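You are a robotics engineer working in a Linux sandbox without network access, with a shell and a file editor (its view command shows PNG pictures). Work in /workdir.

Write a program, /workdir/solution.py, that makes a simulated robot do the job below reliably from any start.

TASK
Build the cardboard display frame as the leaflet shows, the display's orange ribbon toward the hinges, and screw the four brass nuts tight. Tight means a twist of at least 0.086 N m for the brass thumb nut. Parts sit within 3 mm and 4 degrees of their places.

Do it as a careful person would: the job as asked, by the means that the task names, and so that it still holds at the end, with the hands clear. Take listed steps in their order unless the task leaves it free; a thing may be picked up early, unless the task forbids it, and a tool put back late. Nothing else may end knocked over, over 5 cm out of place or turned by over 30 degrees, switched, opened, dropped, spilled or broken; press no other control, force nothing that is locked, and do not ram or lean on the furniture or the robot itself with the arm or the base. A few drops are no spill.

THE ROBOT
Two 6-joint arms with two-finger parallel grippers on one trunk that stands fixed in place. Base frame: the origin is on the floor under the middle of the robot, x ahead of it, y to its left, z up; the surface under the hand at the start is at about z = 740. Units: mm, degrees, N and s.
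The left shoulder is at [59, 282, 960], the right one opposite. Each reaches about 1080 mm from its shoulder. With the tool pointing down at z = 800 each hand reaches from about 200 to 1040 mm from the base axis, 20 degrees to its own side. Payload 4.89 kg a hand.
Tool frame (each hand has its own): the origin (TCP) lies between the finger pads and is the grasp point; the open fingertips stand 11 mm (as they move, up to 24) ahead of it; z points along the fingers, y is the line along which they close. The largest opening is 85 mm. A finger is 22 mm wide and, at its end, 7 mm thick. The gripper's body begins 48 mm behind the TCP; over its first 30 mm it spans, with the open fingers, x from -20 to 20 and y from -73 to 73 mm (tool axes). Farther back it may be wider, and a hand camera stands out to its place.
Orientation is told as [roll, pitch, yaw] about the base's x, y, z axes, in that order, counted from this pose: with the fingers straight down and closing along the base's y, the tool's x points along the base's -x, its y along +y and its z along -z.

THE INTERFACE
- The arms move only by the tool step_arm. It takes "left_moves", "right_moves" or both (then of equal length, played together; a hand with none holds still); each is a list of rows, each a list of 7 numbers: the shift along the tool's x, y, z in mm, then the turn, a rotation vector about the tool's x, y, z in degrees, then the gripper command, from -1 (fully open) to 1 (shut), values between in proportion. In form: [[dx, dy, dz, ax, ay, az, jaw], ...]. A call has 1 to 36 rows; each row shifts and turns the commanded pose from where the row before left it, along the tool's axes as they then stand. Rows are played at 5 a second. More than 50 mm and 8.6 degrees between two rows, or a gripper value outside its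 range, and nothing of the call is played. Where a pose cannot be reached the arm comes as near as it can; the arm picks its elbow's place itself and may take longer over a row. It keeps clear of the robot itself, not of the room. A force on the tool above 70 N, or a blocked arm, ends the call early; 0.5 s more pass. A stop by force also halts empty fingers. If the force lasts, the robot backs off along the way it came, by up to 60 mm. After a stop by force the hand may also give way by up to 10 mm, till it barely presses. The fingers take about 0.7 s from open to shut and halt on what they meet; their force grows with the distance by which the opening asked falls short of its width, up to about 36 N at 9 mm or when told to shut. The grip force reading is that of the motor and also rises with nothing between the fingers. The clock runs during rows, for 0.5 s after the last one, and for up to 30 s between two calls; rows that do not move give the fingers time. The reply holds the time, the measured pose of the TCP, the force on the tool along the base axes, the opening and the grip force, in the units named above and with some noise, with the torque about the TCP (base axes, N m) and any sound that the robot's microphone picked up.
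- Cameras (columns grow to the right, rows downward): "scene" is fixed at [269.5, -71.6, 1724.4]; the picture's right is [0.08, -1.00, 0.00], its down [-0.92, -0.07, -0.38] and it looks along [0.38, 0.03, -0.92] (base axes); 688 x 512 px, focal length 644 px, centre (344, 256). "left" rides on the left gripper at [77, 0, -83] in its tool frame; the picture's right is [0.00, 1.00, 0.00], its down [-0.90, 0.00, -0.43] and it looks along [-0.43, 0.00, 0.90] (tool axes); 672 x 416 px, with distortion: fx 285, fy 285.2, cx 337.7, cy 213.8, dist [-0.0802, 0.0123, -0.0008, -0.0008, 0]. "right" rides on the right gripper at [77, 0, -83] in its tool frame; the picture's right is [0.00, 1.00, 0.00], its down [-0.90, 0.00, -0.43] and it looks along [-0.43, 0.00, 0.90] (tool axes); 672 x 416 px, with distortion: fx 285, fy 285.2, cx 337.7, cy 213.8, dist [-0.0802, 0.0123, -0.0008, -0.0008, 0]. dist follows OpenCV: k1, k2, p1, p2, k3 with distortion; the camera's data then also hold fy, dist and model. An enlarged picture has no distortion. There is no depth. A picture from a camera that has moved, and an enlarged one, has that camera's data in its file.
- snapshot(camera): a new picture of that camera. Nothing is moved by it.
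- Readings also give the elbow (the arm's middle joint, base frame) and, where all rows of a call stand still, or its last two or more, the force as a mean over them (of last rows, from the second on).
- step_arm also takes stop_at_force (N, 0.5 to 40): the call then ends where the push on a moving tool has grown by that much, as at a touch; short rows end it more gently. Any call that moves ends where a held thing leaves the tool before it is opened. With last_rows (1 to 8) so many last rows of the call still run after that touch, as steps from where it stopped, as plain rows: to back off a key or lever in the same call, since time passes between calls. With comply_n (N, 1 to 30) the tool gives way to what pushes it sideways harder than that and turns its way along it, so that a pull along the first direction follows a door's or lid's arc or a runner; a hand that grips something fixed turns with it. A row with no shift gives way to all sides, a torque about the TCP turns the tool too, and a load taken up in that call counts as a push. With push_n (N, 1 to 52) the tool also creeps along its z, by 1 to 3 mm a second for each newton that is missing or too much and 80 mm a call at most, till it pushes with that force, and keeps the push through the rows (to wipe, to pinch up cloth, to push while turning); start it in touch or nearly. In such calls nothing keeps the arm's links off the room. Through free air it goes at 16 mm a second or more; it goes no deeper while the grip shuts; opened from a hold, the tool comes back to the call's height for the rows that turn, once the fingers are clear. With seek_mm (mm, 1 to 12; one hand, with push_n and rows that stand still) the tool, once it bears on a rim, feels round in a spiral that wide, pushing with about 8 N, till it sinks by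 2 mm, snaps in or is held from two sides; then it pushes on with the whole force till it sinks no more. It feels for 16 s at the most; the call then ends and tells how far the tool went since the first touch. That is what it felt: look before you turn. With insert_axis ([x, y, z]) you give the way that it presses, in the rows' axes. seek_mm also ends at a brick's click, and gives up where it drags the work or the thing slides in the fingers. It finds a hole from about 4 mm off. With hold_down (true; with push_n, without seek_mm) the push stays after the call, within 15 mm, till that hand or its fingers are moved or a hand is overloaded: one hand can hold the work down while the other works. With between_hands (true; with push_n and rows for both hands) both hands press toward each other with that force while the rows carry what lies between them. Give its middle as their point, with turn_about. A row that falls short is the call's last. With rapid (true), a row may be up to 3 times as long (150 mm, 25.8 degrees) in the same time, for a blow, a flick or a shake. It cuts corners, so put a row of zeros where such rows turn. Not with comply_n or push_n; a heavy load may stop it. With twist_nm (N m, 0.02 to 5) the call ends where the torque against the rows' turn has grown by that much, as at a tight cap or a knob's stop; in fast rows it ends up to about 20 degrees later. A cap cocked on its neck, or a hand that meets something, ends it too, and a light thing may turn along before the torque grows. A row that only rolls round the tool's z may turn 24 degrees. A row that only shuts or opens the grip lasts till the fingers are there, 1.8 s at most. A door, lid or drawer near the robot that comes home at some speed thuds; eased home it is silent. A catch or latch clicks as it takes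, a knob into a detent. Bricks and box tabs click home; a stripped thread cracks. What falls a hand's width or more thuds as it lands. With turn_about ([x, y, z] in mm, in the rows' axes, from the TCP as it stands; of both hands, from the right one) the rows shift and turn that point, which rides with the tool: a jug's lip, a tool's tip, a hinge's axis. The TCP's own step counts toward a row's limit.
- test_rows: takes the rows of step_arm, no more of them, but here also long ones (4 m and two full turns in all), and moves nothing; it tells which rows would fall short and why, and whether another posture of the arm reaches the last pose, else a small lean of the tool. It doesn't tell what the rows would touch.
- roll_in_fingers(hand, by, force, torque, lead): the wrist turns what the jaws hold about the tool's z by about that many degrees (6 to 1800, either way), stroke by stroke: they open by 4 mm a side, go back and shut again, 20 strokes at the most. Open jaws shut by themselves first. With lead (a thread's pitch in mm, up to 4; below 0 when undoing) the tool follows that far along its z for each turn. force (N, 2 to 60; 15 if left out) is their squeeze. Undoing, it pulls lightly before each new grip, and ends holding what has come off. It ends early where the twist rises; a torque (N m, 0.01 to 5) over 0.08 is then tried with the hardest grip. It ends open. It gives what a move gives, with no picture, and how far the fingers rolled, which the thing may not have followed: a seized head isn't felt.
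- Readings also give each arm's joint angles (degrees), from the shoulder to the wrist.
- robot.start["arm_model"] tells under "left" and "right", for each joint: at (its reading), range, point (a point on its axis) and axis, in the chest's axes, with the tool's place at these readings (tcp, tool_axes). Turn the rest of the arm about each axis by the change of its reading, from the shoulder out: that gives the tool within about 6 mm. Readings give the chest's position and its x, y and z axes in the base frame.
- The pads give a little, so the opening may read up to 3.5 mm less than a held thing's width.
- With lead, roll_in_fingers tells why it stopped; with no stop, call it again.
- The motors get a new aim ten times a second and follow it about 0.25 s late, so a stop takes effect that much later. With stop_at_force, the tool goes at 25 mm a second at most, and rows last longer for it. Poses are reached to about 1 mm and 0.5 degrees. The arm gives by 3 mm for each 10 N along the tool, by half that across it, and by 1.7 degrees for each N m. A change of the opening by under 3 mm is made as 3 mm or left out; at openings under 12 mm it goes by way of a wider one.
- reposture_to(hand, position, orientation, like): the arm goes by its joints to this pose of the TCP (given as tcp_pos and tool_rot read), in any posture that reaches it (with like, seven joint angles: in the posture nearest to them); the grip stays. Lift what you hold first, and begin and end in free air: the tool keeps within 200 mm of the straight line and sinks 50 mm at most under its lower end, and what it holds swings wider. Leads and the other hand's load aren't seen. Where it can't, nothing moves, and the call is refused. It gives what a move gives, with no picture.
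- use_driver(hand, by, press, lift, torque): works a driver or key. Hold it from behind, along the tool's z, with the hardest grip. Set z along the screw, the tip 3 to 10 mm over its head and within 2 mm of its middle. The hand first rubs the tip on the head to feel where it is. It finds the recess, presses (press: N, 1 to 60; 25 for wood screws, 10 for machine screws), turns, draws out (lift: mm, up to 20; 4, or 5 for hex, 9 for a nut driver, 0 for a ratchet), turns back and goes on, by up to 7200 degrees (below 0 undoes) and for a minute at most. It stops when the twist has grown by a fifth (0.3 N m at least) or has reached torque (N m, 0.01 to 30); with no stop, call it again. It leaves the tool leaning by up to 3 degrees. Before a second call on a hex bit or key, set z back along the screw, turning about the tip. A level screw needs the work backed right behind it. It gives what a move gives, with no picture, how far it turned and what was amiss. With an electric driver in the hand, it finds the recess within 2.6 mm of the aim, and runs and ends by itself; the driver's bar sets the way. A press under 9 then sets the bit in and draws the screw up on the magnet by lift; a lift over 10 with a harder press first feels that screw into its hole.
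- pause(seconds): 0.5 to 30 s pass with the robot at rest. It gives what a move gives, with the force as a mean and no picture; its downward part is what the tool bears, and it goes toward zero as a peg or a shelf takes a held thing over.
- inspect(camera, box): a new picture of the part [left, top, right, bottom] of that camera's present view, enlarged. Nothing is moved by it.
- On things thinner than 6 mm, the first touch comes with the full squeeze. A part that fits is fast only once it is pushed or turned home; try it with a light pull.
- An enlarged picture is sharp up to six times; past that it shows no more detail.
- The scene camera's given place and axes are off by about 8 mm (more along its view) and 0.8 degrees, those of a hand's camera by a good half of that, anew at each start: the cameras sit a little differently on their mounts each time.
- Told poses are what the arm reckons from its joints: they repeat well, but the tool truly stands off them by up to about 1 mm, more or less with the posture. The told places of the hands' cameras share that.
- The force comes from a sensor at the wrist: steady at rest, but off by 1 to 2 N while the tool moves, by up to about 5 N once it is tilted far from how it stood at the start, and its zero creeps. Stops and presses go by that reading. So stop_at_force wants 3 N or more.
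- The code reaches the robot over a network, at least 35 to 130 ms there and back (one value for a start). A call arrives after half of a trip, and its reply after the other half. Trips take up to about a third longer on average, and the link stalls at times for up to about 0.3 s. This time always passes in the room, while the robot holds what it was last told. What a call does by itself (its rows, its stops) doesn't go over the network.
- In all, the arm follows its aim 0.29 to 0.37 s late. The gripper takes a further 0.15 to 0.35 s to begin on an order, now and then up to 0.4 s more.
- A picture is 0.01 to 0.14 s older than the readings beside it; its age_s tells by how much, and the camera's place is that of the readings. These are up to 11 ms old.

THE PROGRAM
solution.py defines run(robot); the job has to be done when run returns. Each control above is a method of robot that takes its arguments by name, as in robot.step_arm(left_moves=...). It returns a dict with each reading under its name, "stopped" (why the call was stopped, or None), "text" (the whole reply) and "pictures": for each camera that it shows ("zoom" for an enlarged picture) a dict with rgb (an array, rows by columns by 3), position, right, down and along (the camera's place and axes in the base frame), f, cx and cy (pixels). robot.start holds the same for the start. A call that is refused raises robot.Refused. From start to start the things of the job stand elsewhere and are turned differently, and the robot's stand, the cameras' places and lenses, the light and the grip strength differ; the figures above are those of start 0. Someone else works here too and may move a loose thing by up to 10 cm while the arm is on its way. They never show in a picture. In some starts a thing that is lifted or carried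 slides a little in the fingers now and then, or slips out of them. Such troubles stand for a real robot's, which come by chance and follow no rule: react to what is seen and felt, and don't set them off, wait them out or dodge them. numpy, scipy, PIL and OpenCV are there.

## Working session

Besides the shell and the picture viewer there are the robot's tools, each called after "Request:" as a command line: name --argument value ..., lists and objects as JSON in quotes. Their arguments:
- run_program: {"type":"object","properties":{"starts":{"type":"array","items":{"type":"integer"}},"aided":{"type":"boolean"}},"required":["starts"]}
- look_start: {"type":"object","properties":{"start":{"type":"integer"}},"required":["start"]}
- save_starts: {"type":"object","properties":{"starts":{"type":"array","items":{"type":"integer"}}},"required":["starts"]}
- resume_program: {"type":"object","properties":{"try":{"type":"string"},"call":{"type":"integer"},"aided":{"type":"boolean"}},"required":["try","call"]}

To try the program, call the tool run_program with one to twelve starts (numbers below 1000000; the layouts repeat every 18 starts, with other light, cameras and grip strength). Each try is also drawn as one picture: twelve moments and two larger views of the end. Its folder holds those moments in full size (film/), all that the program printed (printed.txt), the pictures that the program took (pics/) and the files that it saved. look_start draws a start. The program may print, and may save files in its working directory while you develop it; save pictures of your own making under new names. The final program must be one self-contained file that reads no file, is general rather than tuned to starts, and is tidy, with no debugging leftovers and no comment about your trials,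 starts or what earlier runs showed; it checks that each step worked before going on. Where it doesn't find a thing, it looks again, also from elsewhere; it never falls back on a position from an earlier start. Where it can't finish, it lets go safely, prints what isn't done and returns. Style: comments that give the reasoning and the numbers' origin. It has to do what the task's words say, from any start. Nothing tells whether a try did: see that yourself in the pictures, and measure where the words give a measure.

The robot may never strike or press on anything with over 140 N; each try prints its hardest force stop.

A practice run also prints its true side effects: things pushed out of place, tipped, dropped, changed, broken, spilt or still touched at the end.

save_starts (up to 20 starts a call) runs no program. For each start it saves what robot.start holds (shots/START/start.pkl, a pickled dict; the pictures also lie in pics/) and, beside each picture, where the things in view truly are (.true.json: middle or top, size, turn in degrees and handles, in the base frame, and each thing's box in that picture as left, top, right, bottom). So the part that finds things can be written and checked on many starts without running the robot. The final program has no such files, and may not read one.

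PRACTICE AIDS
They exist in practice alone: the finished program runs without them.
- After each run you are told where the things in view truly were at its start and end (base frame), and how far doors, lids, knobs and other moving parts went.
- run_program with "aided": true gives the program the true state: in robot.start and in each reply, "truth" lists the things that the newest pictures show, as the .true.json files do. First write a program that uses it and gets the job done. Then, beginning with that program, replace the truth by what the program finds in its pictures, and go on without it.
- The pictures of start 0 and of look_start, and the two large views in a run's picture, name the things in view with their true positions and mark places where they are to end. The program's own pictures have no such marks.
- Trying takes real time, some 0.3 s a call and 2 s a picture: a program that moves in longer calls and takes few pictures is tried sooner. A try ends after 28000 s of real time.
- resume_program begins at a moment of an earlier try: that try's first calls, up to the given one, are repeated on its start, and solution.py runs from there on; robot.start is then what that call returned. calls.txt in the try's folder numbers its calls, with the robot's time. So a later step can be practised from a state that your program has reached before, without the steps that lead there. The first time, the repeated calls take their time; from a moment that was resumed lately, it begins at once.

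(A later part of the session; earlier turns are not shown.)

Request:
run_program --starts '[300,301,302,303,304,305,306,307,308,309,310,311]'

```text
start 300: the program ran to its end; ended at 1003 s after 672 calls; force stops 0; side effects: none; picture: runs/044_start300/film.png
truly, at the start (base frame, mm): oak back plate middle [656.0, 16.0, 756.0], turned -43.0 degrees; brown spacer sheet middle [474.0, 84.0, 754.0], turned -43.0 degrees; brown spacer sheet middle [873.0, 0.0, 754.0], turned -41.0 degrees; white frame sheet middle [803.0, -85.0, 754.0], turned -42.0 degrees; white frame sheet middle [551.0, 162.0, 754.0], turned -44.0 degrees; green bezel sheet middle [668.0, 215.0, 753.0], turned -36.0 degrees; display panel middle [735.0, 140.0, 747.0], turned -41.0 degrees; brass thumb nut middle [683.0, -210.0, 746.0], turned -168.0 degrees; brass thumb nut middle [764.0, -193.0, 746.0], turned 86.0 degrees; brass thumb nut middle [522.0, -117.0, 746.0], turned -45.0 degrees; brass thumb nut middle [661.0, -138.0, 746.0], turned 111.0 degrees; sheet rest middle [551.0, 162.0, 746.0], turned -45.0 degrees; peg strip middle [587.0, -42.0, 747.0], turned -45.0 degrees; frame leaflet middle [909.0, 242.0, 873.0], turned -46.0 degrees; mailer left inner wall middle [874.0, -273.0, 741.0], turned to 0.0 degrees (shut 90.0, open 0.0); sheet rest middle [838.0, -43.0, 746.0], turned -40.0 degrees
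truly, at the end (base frame, mm): oak back plate middle [659.0, 15.0, 756.0], turned -46.0 degrees; brown spacer sheet middle [654.0, 9.0, 749.0], turned -46.0 degrees; brown spacer sheet middle [654.0, 9.0, 752.0], turned -46.0 degrees; white frame sheet middle [653.0, 9.0, 756.0], turned -46.0 degrees; white frame sheet middle [654.0, 9.0, 759.0], turned -46.0 degrees; green bezel sheet middle [654.0, 9.0, 763.0], turned -46.0 degrees; display panel middle [654.0, 9.0, 754.0], turned -46.0 degrees; brass thumb nut middle [678.0, -62.0, 771.0], turned -76.0 degrees; brass thumb nut middle [723.0, -19.0, 771.0], turned -70.0 degrees; brass thumb nut middle [584.0, 37.0, 771.0], turned 24.0 degrees; brass thumb nut middle [629.0, 80.0, 771.0], turned 173.0 degrees; sheet rest middle [554.0, 165.0, 746.0], turned -45.0 degrees
truly, parts that move: mailer left inner wall turns from 90 (shut) to 0 (open) degrees: 0 at the start, 0 to 0 on the way, 0 at the end; mailer left wall top turns from 90 (shut) to 0 (open) degrees: 0 at the start, 0 to 0 on the way, 0 at the end; mailer left outer wall turns from 90 (shut) to 0 (open) degrees: -0 at the start, -0 to -0 on the way, -0 at the end; mailer left front ear turns from 90 (shut) to 0 (open) degrees: -0 at the start, -0 to -0 on the way, -0 at the end
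The frame is built and its four nuts are tight.

start 301: the program ran to its end; ended at 1085 s after 686 calls; force stops 0; side effects: none; picture: runs/044_start301/film.png
truly, at the start (base frame, mm): oak back plate middle [640.0, 12.0, 756.0], turned -38.0 degrees; brown spacer sheet middle [415.0, 56.0, 754.0], turned -47.0 degrees; brown spacer sheet middle [805.0, -87.0, 754.0], turned -40.0 degrees; white frame sheet middle [735.0, -172.0, 754.0], turned -41.0 degrees; white frame sheet middle [497.0, 129.0, 754.0], turned -47.0 degrees; green bezel sheet middle [579.0, 202.0, 754.0], turned -48.0 degrees; display panel middle [709.0, 105.0, 747.0], turned -51.0 degrees; brass thumb nut middle [616.0, -264.0, 746.0], turned -35.0 degrees; brass thumb nut middle [861.0, 5.0, 746.0], turned 4.0 degrees; brass thumb nut middle [425.0, -69.0, 746.0], turned 144.0 degrees; brass thumb nut middle [491.0, -140.0, 746.0], turned 29.0 degrees; peg strip middle [552.0, -78.0, 747.0], turned -45.0 degrees; sheet rest middle [497.0, 129.0, 746.0], turned -48.0 degrees; sheet rest middle [770.0, -130.0, 746.0], turned -39.0 degrees
truly, at the end (base frame, mm): oak back plate middle [643.0, 12.0, 756.0], turned -40.0 degrees; brown spacer sheet middle [638.0, 6.0, 749.0], turned -40.0 degrees; brown spacer sheet middle [638.0, 6.0, 752.0], turned -40.0 degrees; white frame sheet middle [638.0, 6.0, 756.0], turned -40.0 degrees; white frame sheet middle [638.0, 5.0, 759.0], turned -40.0 degrees; green bezel sheet middle [638.0, 5.0, 763.0], turned -40.0 degrees; display panel middle [639.0, 6.0, 754.0], turned -40.0 degrees; brass thumb nut middle [605.0, 73.0, 771.0], turned 96.0 degrees; brass thumb nut middle [670.0, -62.0, 771.0], turned 107.0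 degrees; brass thumb nut middle [566.0, 25.0, 771.0], turned -108.0 degrees; brass thumb nut middle [710.0, -14.0, 771.0], turned -126.0 degrees; door middle [440.0, 864.0, 999.0], turned to 0.0 degrees (shut 0.0, open 100.0); sheet rest middle [497.0, 129.0, 746.0], turned -48.0 degrees
truly, parts that move: door turns from 0 (shut) to 100 (open) degrees: 0 at the start, 0 to 0 on the way, 0 at the end; mailer left inner wall turns from 90 (shut) to 0 (open) degrees: 0 at the start, 0 to 0 on the way, 0 at the end; mailer left wall top turns from 90 (shut) to 0 (open) degrees: 0 at the start, 0 to 0 on the way, 0 at the end; mailer left front ear turns from 90 (shut) to 0 (open) degrees: -0 at the start, -0 to -0 on the way, -0 at the end; mailer left lid wing turns from 90 (shut) to 0 (open) degrees: 0 at the start, 0 to 0 on the way, 0 at the end
The frame is built and its four nuts are tight.

start 302: the program ran to its end; ended at 998 s after 681 calls; force stops 0; side effects: none; picture: runs/044_start302/film.png
truly, at the start (base frame, mm): oak back plate middle [655.0, -30.0, 756.0], turned -51.0 degrees; brown spacer sheet middle [435.0, 7.0, 754.0], turned -44.0 degrees; brown spacer sheet middle [821.0, -137.0, 754.0], turned -49.0 degrees; white frame sheet middle [739.0, -210.0, 754.0], turned -50.0 degrees; white frame sheet middle [513.0, 84.0, 754.0], turned -44.0 degrees; green bezel sheet middle [592.0, 161.0, 754.0], turned -45.0 degrees; display panel middle [737.0, 56.0, 747.0], turned 114.0 degrees; brass thumb nut middle [616.0, -148.0, 754.0], turned -151.0 degrees; brass thumb nut middle [843.0, -58.0, 746.0], turned -10.0 degrees; brass thumb nut middle [527.0, -182.0, 746.0], turned -36.0 degrees; brass thumb nut middle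 [614.0, -220.0, 746.0], turned -128.0 degrees; sheet rest middle [513.0, 84.0, 746.0], turned -45.0 degrees; peg strip middle [587.0, -113.0, 747.0], turned -45.0 degrees; frame leaflet middle [955.0, 109.0, 873.0], turned -52.0 degrees; sheet rest middle [780.0, -173.0, 746.0], turned -48.0 degrees
truly, at the end (base frame, mm): oak back plate middle [658.0, -35.0, 756.0], turned -54.0 degrees; brown spacer sheet middle [652.0, -40.0, 752.0], turned -54.0 degrees; brown spacer sheet middle [652.0, -40.0, 749.0], turned -54.0 degrees; white frame sheet middle [652.0, -40.0, 756.0], turned -54.0 degrees; white frame sheet middle [652.0, -40.0, 759.0], turned -54.0 degrees; green bezel sheet middle [652.0, -40.0, 763.0], turned -54.0 degrees; display panel middle [652.0, -40.0, 754.0], turned -54.0 degrees; brass thumb nut middle [587.0, -3.0, 771.0], turned -97.0 degrees; brass thumb nut middle [637.0, 34.0, 771.0], turned 102.0 degrees; brass thumb nut middle [717.0, -76.0, 771.0], turned 75.0 degrees; brass thumb nut middle [667.0, -113.0, 771.0], turned -11.0 degrees; door middle [475.0, 829.0, 999.0], turned to 0.0 degrees (shut 0.0, open 100.0)
truly, parts that move: door turns from 0 (shut) to 100 (open) degrees: 0 at the start, 0 to 0 on the way, 0 at the end; mailer left inner wall turns from 90 (shut) to 0 (open) degrees: 0 at the start, 0 to 0 on the way, 0 at the end; mailer left wall top turns from 90 (shut) to 0 (open) degrees: 0 at the start, 0 to 0 on the way, 0 at the end
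The frame is built and its four nuts are tight.

start 303: the program ran to its end; ended at 1386 s after 940 calls; force stops 0; side effects: none; picture: runs/044_start303/film.png
truly, at the start (base frame, mm): oak back plate middle [745.0, 35.0, 756.0], turned -47.0 degrees; brown spacer sheet middle [519.0, 87.0, 754.0], turned -49.0 degrees; brown spacer sheet middle [890.0, -85.0, 754.0], turned -42.0 degrees; white frame sheet middle [817.0, -168.0, 754.0], turned -43.0 degrees; white frame sheet middle [605.0, 156.0, 754.0], turned -50.0 degrees; green bezel sheet middle [802.0, 180.0, 753.0], turned 135.0 degrees; display panel middle [880.0, 85.0, 747.0], turned 138.0 degrees; brass thumb nut middle [756.0, -205.0, 746.0], turned -118.0 degrees; brass thumb nut middle [568.0, -83.0, 746.0], turned 72.0 degrees; brass thumb nut middle [637.0, -110.0, 746.0], turned -112.0 degrees; brass thumb nut middle [652.0, -88.0, 746.0], turned -174.0 degrees; mailer left front ear middle [939.0, -390.0, 741.0], turned to -0.0 degrees (shut 90.0, open 0.0); sheet rest middle [605.0, 156.0, 746.0], turned -51.0 degrees; mailer left inner wall middle [945.0, -273.0, 741.0], turned to 0.0 degrees (shut 90.0, open 0.0); sheet rest middle [853.0, -126.0, 746.0], turned -41.0 degrees; mailer left wall top middle [969.0, -297.0, 741.0], turned to 0.0 degrees (shut 90.0, open 0.0)
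truly, at the end (base frame, mm): oak back plate middle [746.0, 35.0, 756.0], turned -48.0 degrees; brown spacer sheet middle [740.0, 29.0, 749.0], turned -48.0 degrees; brown spacer sheet middle [741.0, 30.0, 752.0], turned -48.0 degrees; white frame sheet middle [741.0, 30.0, 759.0], turned -48.0 degrees; white frame sheet middle [740.0, 30.0, 756.0], turned -47.0 degrees; green bezel sheet middle [741.0, 30.0, 763.0], turned 132.0 degrees; display panel middle [741.0, 30.0, 754.0], turned -48.0 degrees; brass thumb nut middle [672.0, 59.0, 771.0], turned 14.0 degrees; brass thumb nut middle [718.0, 101.0, 771.0], turned 131.0 degrees; brass thumb nut middle [763.0, -42.0, 771.0], turned -79.0 degrees; brass thumb nut middle [809.0, 0.0, 771.0], turned -54.0 degrees; sheet rest middle [605.0, 156.0, 746.0], turned -51.0 degrees
truly, parts that move: mailer left front ear turns from 90 (shut) to 0 (open) degrees: -0 at the start, -0 to -0 on the way, -0 at the end; mailer left inner wall turns from 90 (shut) to 0 (open) degrees: 0 at the start, 0 to 0 on the way, 0 at the end; mailer left wall top turns from 90 (shut) to 0 (open) degrees: 0 at the start, 0 to 0 on the way, 0 at the end; mailer left outer wall turns from 90 (shut) to 0 (open) degrees: -0 at the start, -0 to -0 on the way, -0 at the end
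The frame is built and its four nuts are tight.

start 304: the program ran to its end; ended at 1127 s after 800 calls; force stops 0; side effects: none; picture: runs/044_start304/film.png
truly, at the start (base frame, mm): oak back plate middle [629.0, 11.0, 756.0], turned -46.0 degrees; brown spacer sheet middle [429.0, 59.0, 754.0], turned -45.0 degrees; brown spacer sheet middle [755.0, -136.0, 754.0], turned -51.0 degrees; white frame sheet middle [670.0, -206.0, 754.0], turned -52.0 degrees; white frame sheet middle [509.0, 135.0, 754.0], turned -45.0 degrees; green bezel sheet middle [588.0, 211.0, 754.0], turned -46.0 degrees; display panel middle [764.0, 66.0, 747.0], turned -38.0 degrees; brass thumb nut middle [413.0, -28.0, 746.0], turned -114.0 degrees; brass thumb nut middle [489.0, -89.0, 746.0], turned -112.0 degrees; brass thumb nut middle [835.0, -58.0, 746.0], turned 152.0 degrees; brass thumb nut middle [519.0, 1.0, 746.0], turned -152.0 degrees; frame leaflet middle [804.0, 238.0, 873.0], turned -45.0 degrees; peg strip middle [552.0, -78.0, 747.0], turned -45.0 degrees; sheet rest middle [712.0, -171.0, 746.0], turned -50.0 degrees; sheet rest middle [509.0, 135.0, 746.0], turned -46.0 degrees
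truly, at the end (base frame, mm): oak back plate middle [628.0, 9.0, 756.0], turned -47.0 degrees; brown spacer sheet middle [622.0, 4.0, 749.0], turned -47.0 degrees; brown spacer sheet middle [622.0, 4.0, 752.0], turned -47.0 degrees; white frame sheet middle [622.0, 4.0, 756.0], turned -47.0 degrees; white frame sheet middle [622.0, 4.0, 759.0], turned -47.0 degrees; green bezel sheet middle [622.0, 4.0, 763.0], turned -47.0 degrees; display panel middle [622.0, 4.0, 754.0], turned -47.0 degrees; brass thumb nut middle [691.0, -25.0, 771.0], turned 19.0 degrees; brass thumb nut middle [553.0, 33.0, 771.0], turned 26.0 degrees; brass thumb nut middle [599.0, 75.0, 771.0], turned -80.0 degrees; brass thumb nut middle [646.0, -67.0, 771.0], turned -77.0 degrees; door middle [440.0, 864.0, 999.0], turned to 0.0 degrees (shut 0.0, open 100.0); sheet rest middle [509.0, 135.0, 746.0], turned -46.0 degrees
truly, parts that move: door turns from 0 (shut) to 100 (open) degrees: 0 at the start, 0 to 0 on the way, 0 at the end; mailer left inner wall turns from 90 (shut) to 0 (open) degrees: 0 at the start, 0 to 0 on the way, 0 at the end; mailer left wall top turns from 90 (shut) to 0 (open) degrees: 0 at the start, 0 to 0 on the way, 0 at the end; mailer left outer wall turns from 90 (shut) to 0 (open) degrees: -0 at the start, -0 to -0 on the way, -0 at the end; mailer left lid wing turns from 90 (shut) to 0 (open) degrees: 0 at the start, 0 to 0 on the way, 0 at the end
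The frame is built and its four nuts are tight.

start 305: the program ran to its end; ended at 1123 s after 726 calls; force stops 0; side effects: none; picture: runs/044_start305/film.png
truly, at the start (base frame, mm): oak back plate middle [686.0, 42.0, 756.0], turned -44.0 degrees; brown spacer sheet middle [488.0, 120.0, 754.0], turned -44.0 degrees; brown spacer sheet middle [874.0, -31.0, 754.0], turned -44.0 degrees; white frame sheet middle [799.0, -111.0, 754.0], turned -45.0 degrees; white frame sheet middle [566.0, 198.0, 754.0], turned -44.0 degrees; green bezel sheet middle [643.0, 276.0, 754.0], turned -45.0 degrees; display panel middle [751.0, 128.0, 747.0], turned -38.0 degrees; brass thumb nut middle [823.0, 143.0, 746.0], turned -87.0 degrees; brass thumb nut middle [543.0, 10.0, 746.0], turned 136.0 degrees; brass thumb nut middle [576.0, -109.0, 746.0], turned 145.0 degrees; brass thumb nut middle [692.0, -113.0, 746.0], turned -139.0 degrees; sheet rest middle [566.0, 198.0, 746.0], turned -45.0 degrees; frame leaflet middle [934.0, 254.0, 873.0], turned -48.0 degrees; peg strip middle [622.0, -7.0, 747.0], turned -45.0 degrees; sheet rest middle [837.0, -71.0, 746.0], turned -43.0 degrees; mailer left inner wall middle [909.0, -238.0, 741.0], turned to 0.0 degrees (shut 90.0, open 0.0)
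truly, at the end (base frame, mm): oak back plate middle [686.0, 43.0, 756.0], turned -46.0 degrees; brown spacer sheet middle [680.0, 37.0, 752.0], turned -47.0 degrees; brown spacer sheet middle [680.0, 38.0, 749.0], turned -47.0 degrees; white frame sheet middle [680.0, 37.0, 759.0], turned -46.0 degrees; white frame sheet middle [680.0, 37.0, 756.0], turned -46.0 degrees; green bezel sheet middle [680.0, 37.0, 763.0], turned -46.0 degrees; display panel middle [680.0, 38.0, 754.0], turned -47.0 degrees; brass thumb nut middle [704.0, -33.0, 771.0], turned -15.0 degrees; brass thumb nut middle [610.0, 65.0, 771.0], turned -81.0 degrees; brass thumb nut middle [655.0, 108.0, 771.0], turned -105.0 degrees; brass thumb nut middle [749.0, 9.0, 771.0], turned -14.0 degrees; sheet rest middle [566.0, 198.0, 746.0], turned -45.0 degrees
truly, parts that move: mailer left inner wall turns from 90 (shut) to 0 (open) degrees: 0 at the start, 0 to 0 on the way, 0 at the end; mailer left wall top turns from 90 (shut) to 0 (open) degrees: 0 at the start, 0 to 0 on the way, 0 at the end
The frame is built and its four nuts are tight.

start 306: the program ran to its end; ended at 1113 s after 750 calls; force stops 0; side effects: none; picture: runs/044_start306/film.png
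truly, at the start (base frame, mm): oak back plate middle [609.0, 59.0, 756.0], turned -46.0 degrees; brown spacer sheet middle [417.0, 120.0, 754.0], turned -44.0 degrees; brown spacer sheet middle [837.0, 38.0, 754.0], turned -41.0 degrees; white frame sheet middle [767.0, -47.0, 754.0], turned -42.0 degrees; white frame sheet middle [495.0, 198.0, 754.0], turned -44.0 degrees; green bezel sheet middle [651.0, 231.0, 751.0], turned -35.0 degrees; display panel middle [627.0, -181.0, 747.0], turned 171.0 degrees; brass thumb nut middle [540.0, 353.0, 746.0], turned 153.0 degrees; brass thumb nut middle [526.0, -104.0, 746.0], turned 105.0 degrees; brass thumb nut middle [669.0, -103.0, 746.0], turned -126.0 degrees; brass thumb nut middle [737.0, 123.0, 746.0], turned -85.0 degrees; mailer left inner wall middle [839.0, -238.0, 741.0], turned to 0.0 degrees (shut 90.0, open 0.0); mailer left front ear middle [833.0, -355.0, 741.0], turned to -0.0 degrees (shut 90.0, open 0.0); mailer left wall top middle [863.0, -262.0, 741.0], turned to 0.0 degrees (shut 90.0, open 0.0); mailer left outer wall middle [887.0, -286.0, 741.0], turned to -0.0 degrees (shut 90.0, open 0.0); sheet rest middle [495.0, 198.0, 746.0], turned -45.0 degrees
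truly, at the end (base frame, mm): oak back plate middle [611.0, 57.0, 756.0], turned -49.0 degrees; brown spacer sheet middle [605.0, 51.0, 749.0], turned -49.0 degrees; brown spacer sheet middle [605.0, 51.0, 752.0], turned -49.0 degrees; white frame sheet middle [605.0, 51.0, 759.0], turned -49.0 degrees; white frame sheet middle [605.0, 51.0, 756.0], turned -49.0 degrees; green bezel sheet middle [605.0, 51.0, 763.0], turned -49.0 degrees; display panel middle [605.0, 51.0, 754.0], turned -49.0 degrees; brass thumb nut middle [626.0, -20.0, 771.0], turned 143.0 degrees; brass thumb nut middle [584.0, 123.0, 771.0], turned -142.0 degrees; brass thumb nut middle [537.0, 83.0, 771.0], turned -4.0 degrees; brass thumb nut middle [673.0, 21.0, 771.0], turned 87.0 degrees; sheet rest middle [495.0, 198.0, 746.0], turned -45.0 degrees
truly, parts that move: mailer left inner wall turns from 90 (shut) to 0 (open) degrees: 0 at the start, 0 to 0 on the way, 0 at the end; mailer left front ear turns from 90 (shut) to 0 (open) degrees: -0 at the start, -0 to -0 on the way, -0 at the end; mailer left wall top turns from 90 (shut) to 0 (open) degrees: 0 at the start, 0 to 0 on the way, 0 at the end; mailer left outer wall turns from 90 (shut) to 0 (open) degrees: -0 at the start, -0 to -0 on the way, -0 at the end
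The frame is built and its four nuts are tight.

start 307: the program ran to its end; ended at 1041 s after 703 calls; force stops 0; side effects: none; picture: runs/044_start307/film.png
truly, at the start (base frame, mm): oak back plate middle [665.0, 36.0, 756.0], turned -28.0 degrees; brown spacer sheet middle [453.0, 85.0, 754.0], turned -44.0 degrees; brown spacer sheet middle [781.0, -123.0, 754.0], turned -39.0 degrees; white frame sheet middle [713.0, -210.0, 754.0], turned -40.0 degrees; white frame sheet middle [530.0, 163.0, 754.0], turned -44.0 degrees; green bezel sheet middle [608.0, 240.0, 754.0], turned -45.0 degrees; display panel middle [855.0, 46.0, 747.0], turned 139.0 degrees; brass thumb nut middle [735.0, 103.0, 746.0], turned 146.0 degrees; brass thumb nut middle [578.0, -82.0, 746.0], turned 42.0 degrees; brass thumb nut middle [521.0, -76.0, 746.0], turned -151.0 degrees; brass thumb nut middle [726.0, 165.0, 746.0], turned -103.0 degrees; sheet rest middle [530.0, 163.0, 746.0], turned -45.0 degrees; sheet rest middle [747.0, -166.0, 746.0], turned -38.0 degrees; frame leaflet middle [885.0, 243.0, 873.0], turned -42.0 degrees; peg strip middle [587.0, -42.0, 747.0], turned -45.0 degrees; mailer left inner wall middle [874.0, -273.0, 741.0], turned to 0.0 degrees (shut 90.0, open 0.0)
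truly, at the end (base frame, mm): oak back plate middle [669.0, 36.0, 756.0], turned -32.0 degrees; brown spacer sheet middle [665.0, 29.0, 749.0], turned -32.0 degrees; brown spacer sheet middle [665.0, 29.0, 752.0], turned -32.0 degrees; white frame sheet middle [665.0, 29.0, 756.0], turned -32.0 degrees; white frame sheet middle [665.0, 29.0, 759.0], turned -32.0 degrees; green bezel sheet middle [665.0, 29.0, 763.0], turned -32.0 degrees; display panel middle [666.0, 29.0, 754.0], turned -32.0 degrees; brass thumb nut middle [706.0, -33.0, 771.0], turned -115.0 degrees; brass thumb nut middle [591.0, 38.0, 771.0], turned -180.0 degrees; brass thumb nut middle [623.0, 91.0, 771.0], turned -71.0 degrees; brass thumb nut middle [739.0, 20.0, 771.0], turned -24.0 degrees; sheet rest middle [530.0, 163.0, 746.0], turned -45.0 degrees
truly, parts that move: mailer left inner wall turns from 90 (shut) to 0 (open) degrees: 0 at the start, 0 to 0 on the way, 0 at the end; mailer left wall top turns from 90 (shut) to 0 (open) degrees: 0 at the start, 0 to 0 on the way, 0 at the end; mailer left front ear turns from 90 (shut) to 0 (open) degrees: -0 at the start, -0 to -0 on the way, -0 at the end; mailer left outer wall turns from 90 (shut) to 0 (open) degrees: -0 at the start, -0 to -0 on the way, -0 at the end
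The frame is built and its four nuts are tight.

start 308: the program ran to its end; ended at 1110 s after 760 calls; force stops 0; side effects: none; picture: runs/044_start308/film.png
truly, at the start (base frame, mm): oak back plate middle [665.0, -120.0, 756.0], turned -43.0 degrees; brown spacer sheet middle [461.0, -44.0, 754.0], turned -47.0 degrees; brown spacer sheet middle [849.0, -206.0, 754.0], turned -41.0 degrees; white frame sheet middle [778.0, -291.0, 754.0], turned -42.0 degrees; white frame sheet middle [544.0, 28.0, 754.0], turned -48.0 degrees; green bezel sheet middle [627.0, 101.0, 754.0], turned -48.0 degrees; display panel middle [749.0, -6.0, 747.0], turned -19.0 degrees; brass thumb nut middle [634.0, -223.0, 754.0], turned 126.0 degrees; brass thumb nut middle [636.0, -323.0, 746.0], turned -16.0 degrees; brass thumb nut middle [651.0, -287.0, 746.0], turned -31.0 degrees; brass thumb nut middle [491.0, -187.0, 746.0], turned -136.0 degrees; sheet rest middle [544.0, 28.0, 746.0], turned -49.0 degrees; mailer left inner wall middle [874.0, -414.0, 741.0], turned to 0.0 degrees (shut 90.0, open 0.0); mailer left front ear middle [869.0, -532.0, 741.0], turned to -0.0 degrees (shut 90.0, open 0.0); mailer left wall top middle [898.0, -439.0, 741.0], turned to 0.0 degrees (shut 90.0, open 0.0); sheet rest middle [814.0, -248.0, 746.0], turned -40.0 degrees
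truly, at the end (base frame, mm): oak back plate middle [667.0, -124.0, 756.0], turned -46.0 degrees; brown spacer sheet middle [662.0, -130.0, 749.0], turned -46.0 degrees; brown spacer sheet middle [662.0, -130.0, 752.0], turned -46.0 degrees; white frame sheet middle [662.0, -130.0, 756.0], turned -46.0 degrees; white frame sheet middle [662.0, -130.0, 759.0], turned -46.0 degrees; green bezel sheet middle [662.0, -130.0, 763.0], turned -46.0 degrees; display panel middle [662.0, -130.0, 754.0], turned -45.0 degrees; brass thumb nut middle [592.0, -103.0, 771.0], turned -85.0 degrees; brass thumb nut middle [687.0, -200.0, 771.0], turned -174.0 degrees; brass thumb nut middle [731.0, -157.0, 771.0], turned 70.0 degrees; brass thumb nut middle [636.0, -59.0, 771.0], turned -43.0 degrees; door middle [475.0, 758.0, 999.0], turned to 0.0 degrees (shut 0.0, open 100.0); peg strip middle [575.0, -185.0, 747.0], turned -40.0 degrees
truly, parts that move: mailer left inner wall turns from 90 (shut) to 0 (open) degrees: 0 at the start, 0 to 0 on the way, 0 at the end; mailer left front ear turns from 90 (shut) to 0 (open) degrees: -0 at the start, -0 to -0 on the way, -0 at the end; mailer left wall top turns from 90 (shut) to 0 (open) degrees: 0 at the start, 0 to 0 on the way, 0 at the end; door turns from 0 (shut) to 100 (open) degrees: 0 at the start, 0 to 0 on the way, 0 at the end
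The green bezel lies amiss on the stack.
The frame is built and its four nuts are tight.

start 309: the program ran to its end; ended at 1131 s after 773 calls; force stops 0; side effects: none; picture: runs/044_start309/film.png
truly, at the start (base frame, mm): oak back plate middle [721.0, 32.0, 756.0], turned -43.0 degrees; brown spacer sheet middle [523.0, 85.0, 754.0], turned -44.0 degrees; brown spacer sheet middle [902.0, -60.0, 754.0], turned -46.0 degrees; white frame sheet middle [824.0, -138.0, 754.0], turned -47.0 degrees; white frame sheet middle [601.0, 163.0, 754.0], turned -44.0 degrees; green bezel sheet middle [679.0, 240.0, 754.0], turned -45.0 degrees; display panel middle [797.0, 112.0, 747.0], turned -43.0 degrees; brass thumb nut middle [624.0, -90.0, 746.0], turned -107.0 degrees; brass thumb nut middle [921.0, 59.0, 746.0], turned -93.0 degrees; brass thumb nut middle [697.0, -148.0, 746.0], turned 146.0 degrees; brass thumb nut middle [678.0, -188.0, 746.0], turned -58.0 degrees; sheet rest middle [601.0, 163.0, 746.0], turned -45.0 degrees; peg strip middle [658.0, -42.0, 747.0], turned -45.0 degrees; sheet rest middle [863.0, -99.0, 746.0], turned -45.0 degrees; mailer left inner wall middle [945.0, -273.0, 741.0], turned to 0.0 degrees (shut 90.0, open 0.0); mailer left front ear middle [939.0, -390.0, 741.0], turned to -0.0 degrees (shut 90.0, open 0.0)
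truly, at the end (base frame, mm): oak back plate middle [724.0, 30.0, 756.0], turned -46.0 degrees; brown spacer sheet middle [719.0, 25.0, 752.0], turned -46.0 degrees; brown spacer sheet middle [719.0, 25.0, 749.0], turned -46.0 degrees; white frame sheet middle [719.0, 24.0, 759.0], turned -46.0 degrees; white frame sheet middle [719.0, 24.0, 756.0], turned -46.0 degrees; green bezel sheet middle [719.0, 24.0, 763.0], turned -46.0 degrees; display panel middle [719.0, 24.0, 754.0], turned -47.0 degrees; brass thumb nut middle [649.0, 52.0, 771.0], turned 15.0 degrees; brass thumb nut middle [743.0, -46.0, 771.0], turned 15.0 degrees; brass thumb nut middle [788.0, -3.0, 771.0], turned -18.0 degrees; brass thumb nut middle [693.0, 95.0, 771.0], turned 56.0 degrees; sheet rest middle [601.0, 163.0, 746.0], turned -45.0 degrees
truly, parts that move: mailer left inner wall turns from 90 (shut) to 0 (open) degrees: 0 at the start, 0 to 0 on the way, 0 at the end; mailer left front ear turns from 90 (shut) to 0 (open) degrees: -0 at the start, -0 to -0 on the way, -0 at the end; mailer left wall top turns from 90 (shut) to 0 (open) degrees: 0 at the start, 0 to 0 on the way, 0 at the end
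The frame is built and its four nuts are tight.

start 310: the program ran to its end; ended at 1071 s after 706 calls; force stops 0; side effects: none; picture: runs/044_start310/film.png
truly, at the start (base frame, mm): oak back plate middle [628.0, -64.0, 756.0], turned -44.0 degrees; brown spacer sheet middle [426.0, -8.0, 754.0], turned -47.0 degrees; brown spacer sheet middle [837.0, -128.0, 754.0], turned -41.0 degrees; white frame sheet middle [766.0, -211.0, 754.0], turned -42.0 degrees; white frame sheet middle [509.0, 65.0, 754.0], turned -47.0 degrees; green bezel sheet middle [591.0, 138.0, 754.0], turned -48.0 degrees; display panel middle [725.0, 6.0, 747.0], turned -54.0 degrees; brass thumb nut middle [479.0, -165.0, 746.0], turned -100.0 degrees; brass thumb nut middle [394.0, -105.0, 746.0], turned -57.0 degrees; brass thumb nut middle [712.0, -272.0, 746.0], turned -60.0 degrees; brass thumb nut middle [624.0, -311.0, 746.0], turned -87.0 degrees; sheet rest middle [509.0, 65.0, 746.0], turned -48.0 degrees; frame leaflet middle [826.0, 136.0, 873.0], turned -46.0 degrees; peg strip middle [552.0, -148.0, 747.0], turned -45.0 degrees; sheet rest middle [801.0, -170.0, 746.0], turned -40.0 degrees; mailer left inner wall middle [839.0, -379.0, 741.0], turned to 0.0 degrees (shut 90.0, open 0.0)
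truly, at the end (base frame, mm): oak back plate middle [629.0, -67.0, 756.0], turned -47.0 degrees; brown spacer sheet middle [624.0, -73.0, 749.0], turned -46.0 degrees; brown spacer sheet middle [624.0, -73.0, 752.0], turned -46.0 degrees; white frame sheet middle [624.0, -73.0, 759.0], turned -46.0 degrees; white frame sheet middle [624.0, -73.0, 756.0], turned -46.0 degrees; green bezel sheet middle [624.0, -73.0, 763.0], turned -46.0 degrees; display panel middle [624.0, -73.0, 754.0], turned -46.0 degrees; brass thumb nut middle [693.0, -101.0, 771.0], turned -38.0 degrees; brass thumb nut middle [599.0, -2.0, 771.0], turned 39.0 degrees; brass thumb nut middle [554.0, -45.0, 771.0], turned 81.0 degrees; brass thumb nut middle [648.0, -144.0, 771.0], turned 28.0 degrees; door middle [440.0, 793.0, 999.0], turned to 0.0 degrees (shut 0.0, open 100.0); peg strip middle [552.0, -148.0, 747.0], turned -45.0 degrees
truly, parts that move: mailer left inner wall turns from 90 (shut) to 0 (open) degrees: 0 at the start, 0 to 0 on the way, 0 at the end; door turns from 0 (shut) to 100 (open) degrees: 0 at the start, 0 to 0 on the way, 0 at the end; mailer left wall top turns from 90 (shut) to 0 (open) degrees: 0 at the start, 0 to 0 on the way, 0 at the end; mailer left front ear turns from 90 (shut) to 0 (open) degrees: -0 at the start, -0 to -0 on the way, -0 at the end
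The frame is built and its four nuts are tight.

start 311: the program ran to its end; ended at 1471 s after 1115 calls; force stops 0; side effects: none; picture: runs/044_start311/film.png
truly, at the start (base frame, mm): oak back plate middle [661.0, 52.0, 756.0], turned -45.0 degrees; brown spacer sheet middle [453.0, 85.0, 754.0], turned -44.0 degrees; brown spacer sheet middle [831.0, -60.0, 754.0], turned -46.0 degrees; white frame sheet middle [753.0, -138.0, 754.0], turned -47.0 degrees; white frame sheet middle [530.0, 163.0, 754.0], turned -44.0 degrees; green bezel sheet middle [608.0, 240.0, 754.0], turned -45.0 degrees; display panel middle [753.0, 109.0, 747.0], turned -36.0 degrees; brass thumb nut middle [369.0, 75.0, 746.0], turned -40.0 degrees; brass thumb nut middle [663.0, -208.0, 746.0], turned -57.0 degrees; brass thumb nut middle [633.0, -114.0, 748.0], turned -98.0 degrees; brass thumb nut middle [914.0, -43.0, 746.0], turned -109.0 degrees; sheet rest middle [530.0, 163.0, 746.0], turned -45.0 degrees; peg strip middle [587.0, -42.0, 747.0], turned -45.0 degrees; frame leaflet middle [889.0, 249.0, 873.0], turned -43.0 degrees; sheet rest middle [792.0, -99.0, 746.0], turned -45.0 degrees
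truly, at the end (base frame, mm): oak back plate middle [661.0, 50.0, 756.0], turned -47.0 degrees; brown spacer sheet middle [655.0, 45.0, 749.0], turned -48.0 degrees; brown spacer sheet middle [655.0, 45.0, 752.0], turned -48.0 degrees; white frame sheet middle [655.0, 45.0, 759.0], turned -48.0 degrees; white frame sheet middle [655.0, 45.0, 756.0], turned -48.0 degrees; green bezel sheet middle [655.0, 45.0, 763.0], turned -47.0 degrees; display panel middle [655.0, 45.0, 754.0], turned -48.0 degrees; brass thumb nut middle [678.0, -26.0, 771.0], turned 1.0 degrees; brass thumb nut middle [632.0, 116.0, 771.0], turned 81.0 degrees; brass thumb nut middle [586.0, 74.0, 771.0], turned 7.0 degrees; brass thumb nut middle [724.0, 16.0, 771.0], turned 55.0 degrees; sheet rest middle [530.0, 163.0, 746.0], turned -45.0 degrees
truly, parts that move: mailer left inner wall turns from 90 (shut) to 0 (open) degrees: 0 at the start, 0 to 0 on the way, 0 at the end; mailer left wall top turns from 90 (shut) to 0 (open) degrees: 0 at the start, 0 to 0 on the way, 0 at the end; mailer left front ear turns from 90 (shut) to 0 (open) degrees: -0 at the start, -0 to -0 on the way, -0 at the end; mailer left lid wing turns from 90 (shut) to 0 (open) degrees: 0 at the start, 0 to 0 on the way, 0 at the end
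The frame is built and its four nuts are tight.
```

```bash
cd /workdir; ls; ls dev src; cat dev/sum.sh; bash dev/sum.sh 044 | head -150
```

```text
dev
log.txt
pics
runs
shots
solution.py
src
src_old
start0
view
dev:
ba1.py
build.py
col.py
common.py
corr.json
dbg.py
e1.py
e10.py
e2.py
e3.py
e4.py
e5.py
e6.py
e7.py
e8.py
e9.py
ed.py
exp.py
lay.py
lf.py
lib0.py
meas.py
mkres.py
mont.py
names.py
reg.sh
replay.py
res.py
sum.sh
t1.py
t10.py
t2.py
t3.py
t4.py
t5.py
t6.py
t7.py
t8.py
t9.py
t_scene.py
x1.py

src:
a_head.py
b_vision.py
c_arm.py
d_bench.py
e_layers.py
f_nuts.py
#!/bin/bash
# usage: sum.sh run-prefix
for d in /workdir/runs/$1*; do echo "== $(basename $d)"; grep "PRINT\|SOUND\|lay anew\|lowered: touched True short [3-9]\|lowered: touched True short [1-9][0-9]\|rolled: 360\|sunk [-01]" $d/log.txt | cut -c1-${2:-130}; done
== 044_start300
1003/214 PRINT The frame is built and its four nuts are tight.
== 044_start301
217/65    lowered: touched True short 3.5 entered 23.0 [[0.23, 0.13], [0.32, 0.13], [0.22, -0.1], [0.32, -0.1]]
625/178 PRINT Noticed: the stack does not show where and as it should.
1085/225 PRINT The frame is built and its four nuts are tight.
== 044_start302
200/65    lowered: touched True short 6.5 entered 20.0 [[0.01, 0.28], [0.32, 0.28], [0.01, -0.49], [0.32, -0.49]]
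511/167 PRINT Noticed: no nut lies where one seemed to be.
998/226 PRINT The frame is built and its four nuts are tight.
== 044_start303
225/65 PRINT Noticed: the left hand did not get to [739.  29. 824.] (stopped in row 10 (left hand): the held thing left the tool; 
281/82 PRINT Noticed: stopped in row 4 (left hand): the held thing left the tool; the commanded pose is now the measured one.
640/196    lay anew [603.62 -44.53 764.27] yaw -90.00 tilt 130.00 nut [603.65 -64.31 751.45] yaw -0.23 tilt 103.13
676/205    lay anew [ 685.39 -120.39  764.48] yaw -67.15 tilt 130.00 nut [ 691.07 -133.92  748.29] yaw 25.72 tilt 3.94
770/226 PRINT Noticed: the right hand did not get to [763. -42. 823.] (stopped in row 8 (right hand): the held thing left the tool
808/244    lay anew [611.92 -92.74 768.22] yaw -165.00 tilt 155.00 nut [626.53 -88.95 748.88] yaw -18.53 tilt 114.69
835/252 PRINT Noticed: the nut is no longer where it was seen.
874/270    lay anew [614.16 -84.85 768.7 ] yaw -177.38 tilt 155.00 nut [626.05 -84.34 748.68] yaw 2.92 tilt 14.27
1386/329 PRINT The frame is built and its four nuts are tight.
== 044_start304
358/134 PRINT Noticed: no nut lies where one seemed to be.
497/171 PRINT Noticed: no nut lies where one seemed to be.
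619/217 PRINT Noticed: the right hand did not get to [691. -24. 823.] (stopped in row 6 (right hand): the held thing left the tool
1127/284 PRINT The frame is built and its four nuts are tight.
== 044_start305
359/132 PRINT Noticed: the nut is no longer where it was seen.
400/150    lay anew [549.18 -31.3  767.82] yaw -60.00 tilt 180.00 nut [551.99 -36.25 747.45] yaw 0.17 tilt 3.17
1123/240 PRINT The frame is built and its four nuts are tight.
== 044_start306
370/138 PRINT Noticed: the nut is no longer where it was seen.
591/192 PRINT Noticed: the left hand did not get to [671.  23. 826.] (stopped in row 11 (left hand): the held thing left the tool;
1113/251 PRINT The frame is built and its four nuts are tight.
== 044_start307
115/35    lowered: touched True short 19.2 entered 1.1 [[-0.83, 0.41], [-0.52, 0.41], [-0.83, -0.19], [-0.53, -0.19]]
260/83    lowered: touched True short 11.0 entered 2.7 [[-0.3, -0.64], [-0.48, -0.64], [-0.3, -0.28], [-0.48, -0.28]]
434/150 PRINT Noticed: the nut is no longer where it was seen.
1041/233 PRINT The frame is built and its four nuts are tight.
== 044_start308
301/109 PRINT Noticed: the left hand did not get to [ 673. -139.  817.] (stopped in row 15 (left hand): the held thing left the to
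310/112 PRINT The green bezel lies amiss on the stack.
545/177 PRINT Noticed: the right hand did not get to [ 688. -199.  824.] (stopped in row 10 (right hand): the held thing left the 
569/190 PRINT Noticed: no nut lies where one seemed to be.
609/208    lay anew [ 558.03 -252.71  767.84] yaw 166.97 tilt 155.00 nut [ 571.8  -256.02  752.09] yaw -12.69 tilt 13.88
1110/258 PRINT The frame is built and its four nuts are tight.
== 044_start309
177/60 PRINT Noticed: stopped in row 4 (left hand): the held thing left the tool; the commanded pose is now the measured one.
423/153    lay anew [815.87  75.3  769.03] yaw 135.00 tilt 175.00 nut [816.77  74.37 748.42] yaw -0.11 tilt 2.55
424/153 PRINT Noticed: the left hand did not get to [816.  75. 789.] (stopped in row 4 (left hand): the held thing left the tool; 
465/171    lay anew [815.28  85.17 767.66] yaw -148.00 tilt 150.00 nut [809.36  81.48 748.6 ] yaw 43.57 tilt 1.91
1131/257 PRINT The frame is built and its four nuts are tight.
== 044_start310
412/149 PRINT Noticed: no nut lies where one seemed to be.
1071/232 PRINT The frame is built and its four nuts are tight.
== 044_start311
478/157    lay anew [ 793.79 -100.56  770.08] yaw -135.00 tilt 175.00 nut [794.37 -99.87 748.46] yaw -0.38 tilt 2.49
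513/166 PRINT Noticed: the right hand did not get to [587.  73. 823.] (stopped in row 5 (right hand): the held thing left the tool
551/183 PRINT Noticed: stopped in row 4 (right hand): the held thing left the tool; the commanded pose is now the measured one.
591/201    lay anew [535.35 -68.62 768.77] yaw -68.25 tilt 145.00 nut [537.69 -74.74 748.23] yaw 7.78 tilt 0.68
672/220 PRINT Noticed: no nut lies where one seemed to be.
708/244 PRINT Noticed: the left hand cannot get a view of [850. 379. 752.].
755/272 PRINT Noticed: no nut lies where one seemed to be.
794/297 PRINT Noticed: no nut lies where one seemed to be.
829/321 PRINT Noticed: the left hand cannot get a view of [979. 359. 752.].
906/374 PRINT Noticed: the right hand cannot get a view of [1052.   -1.  752.].
964/404    lay anew [668.82 -72.98 767.43] yaw -3.29 tilt 130.00 nut [683.6  -73.9  749.84] yaw 86.73 tilt 22.35
1471/454 PRINT The frame is built and its four nuts are tight.
```

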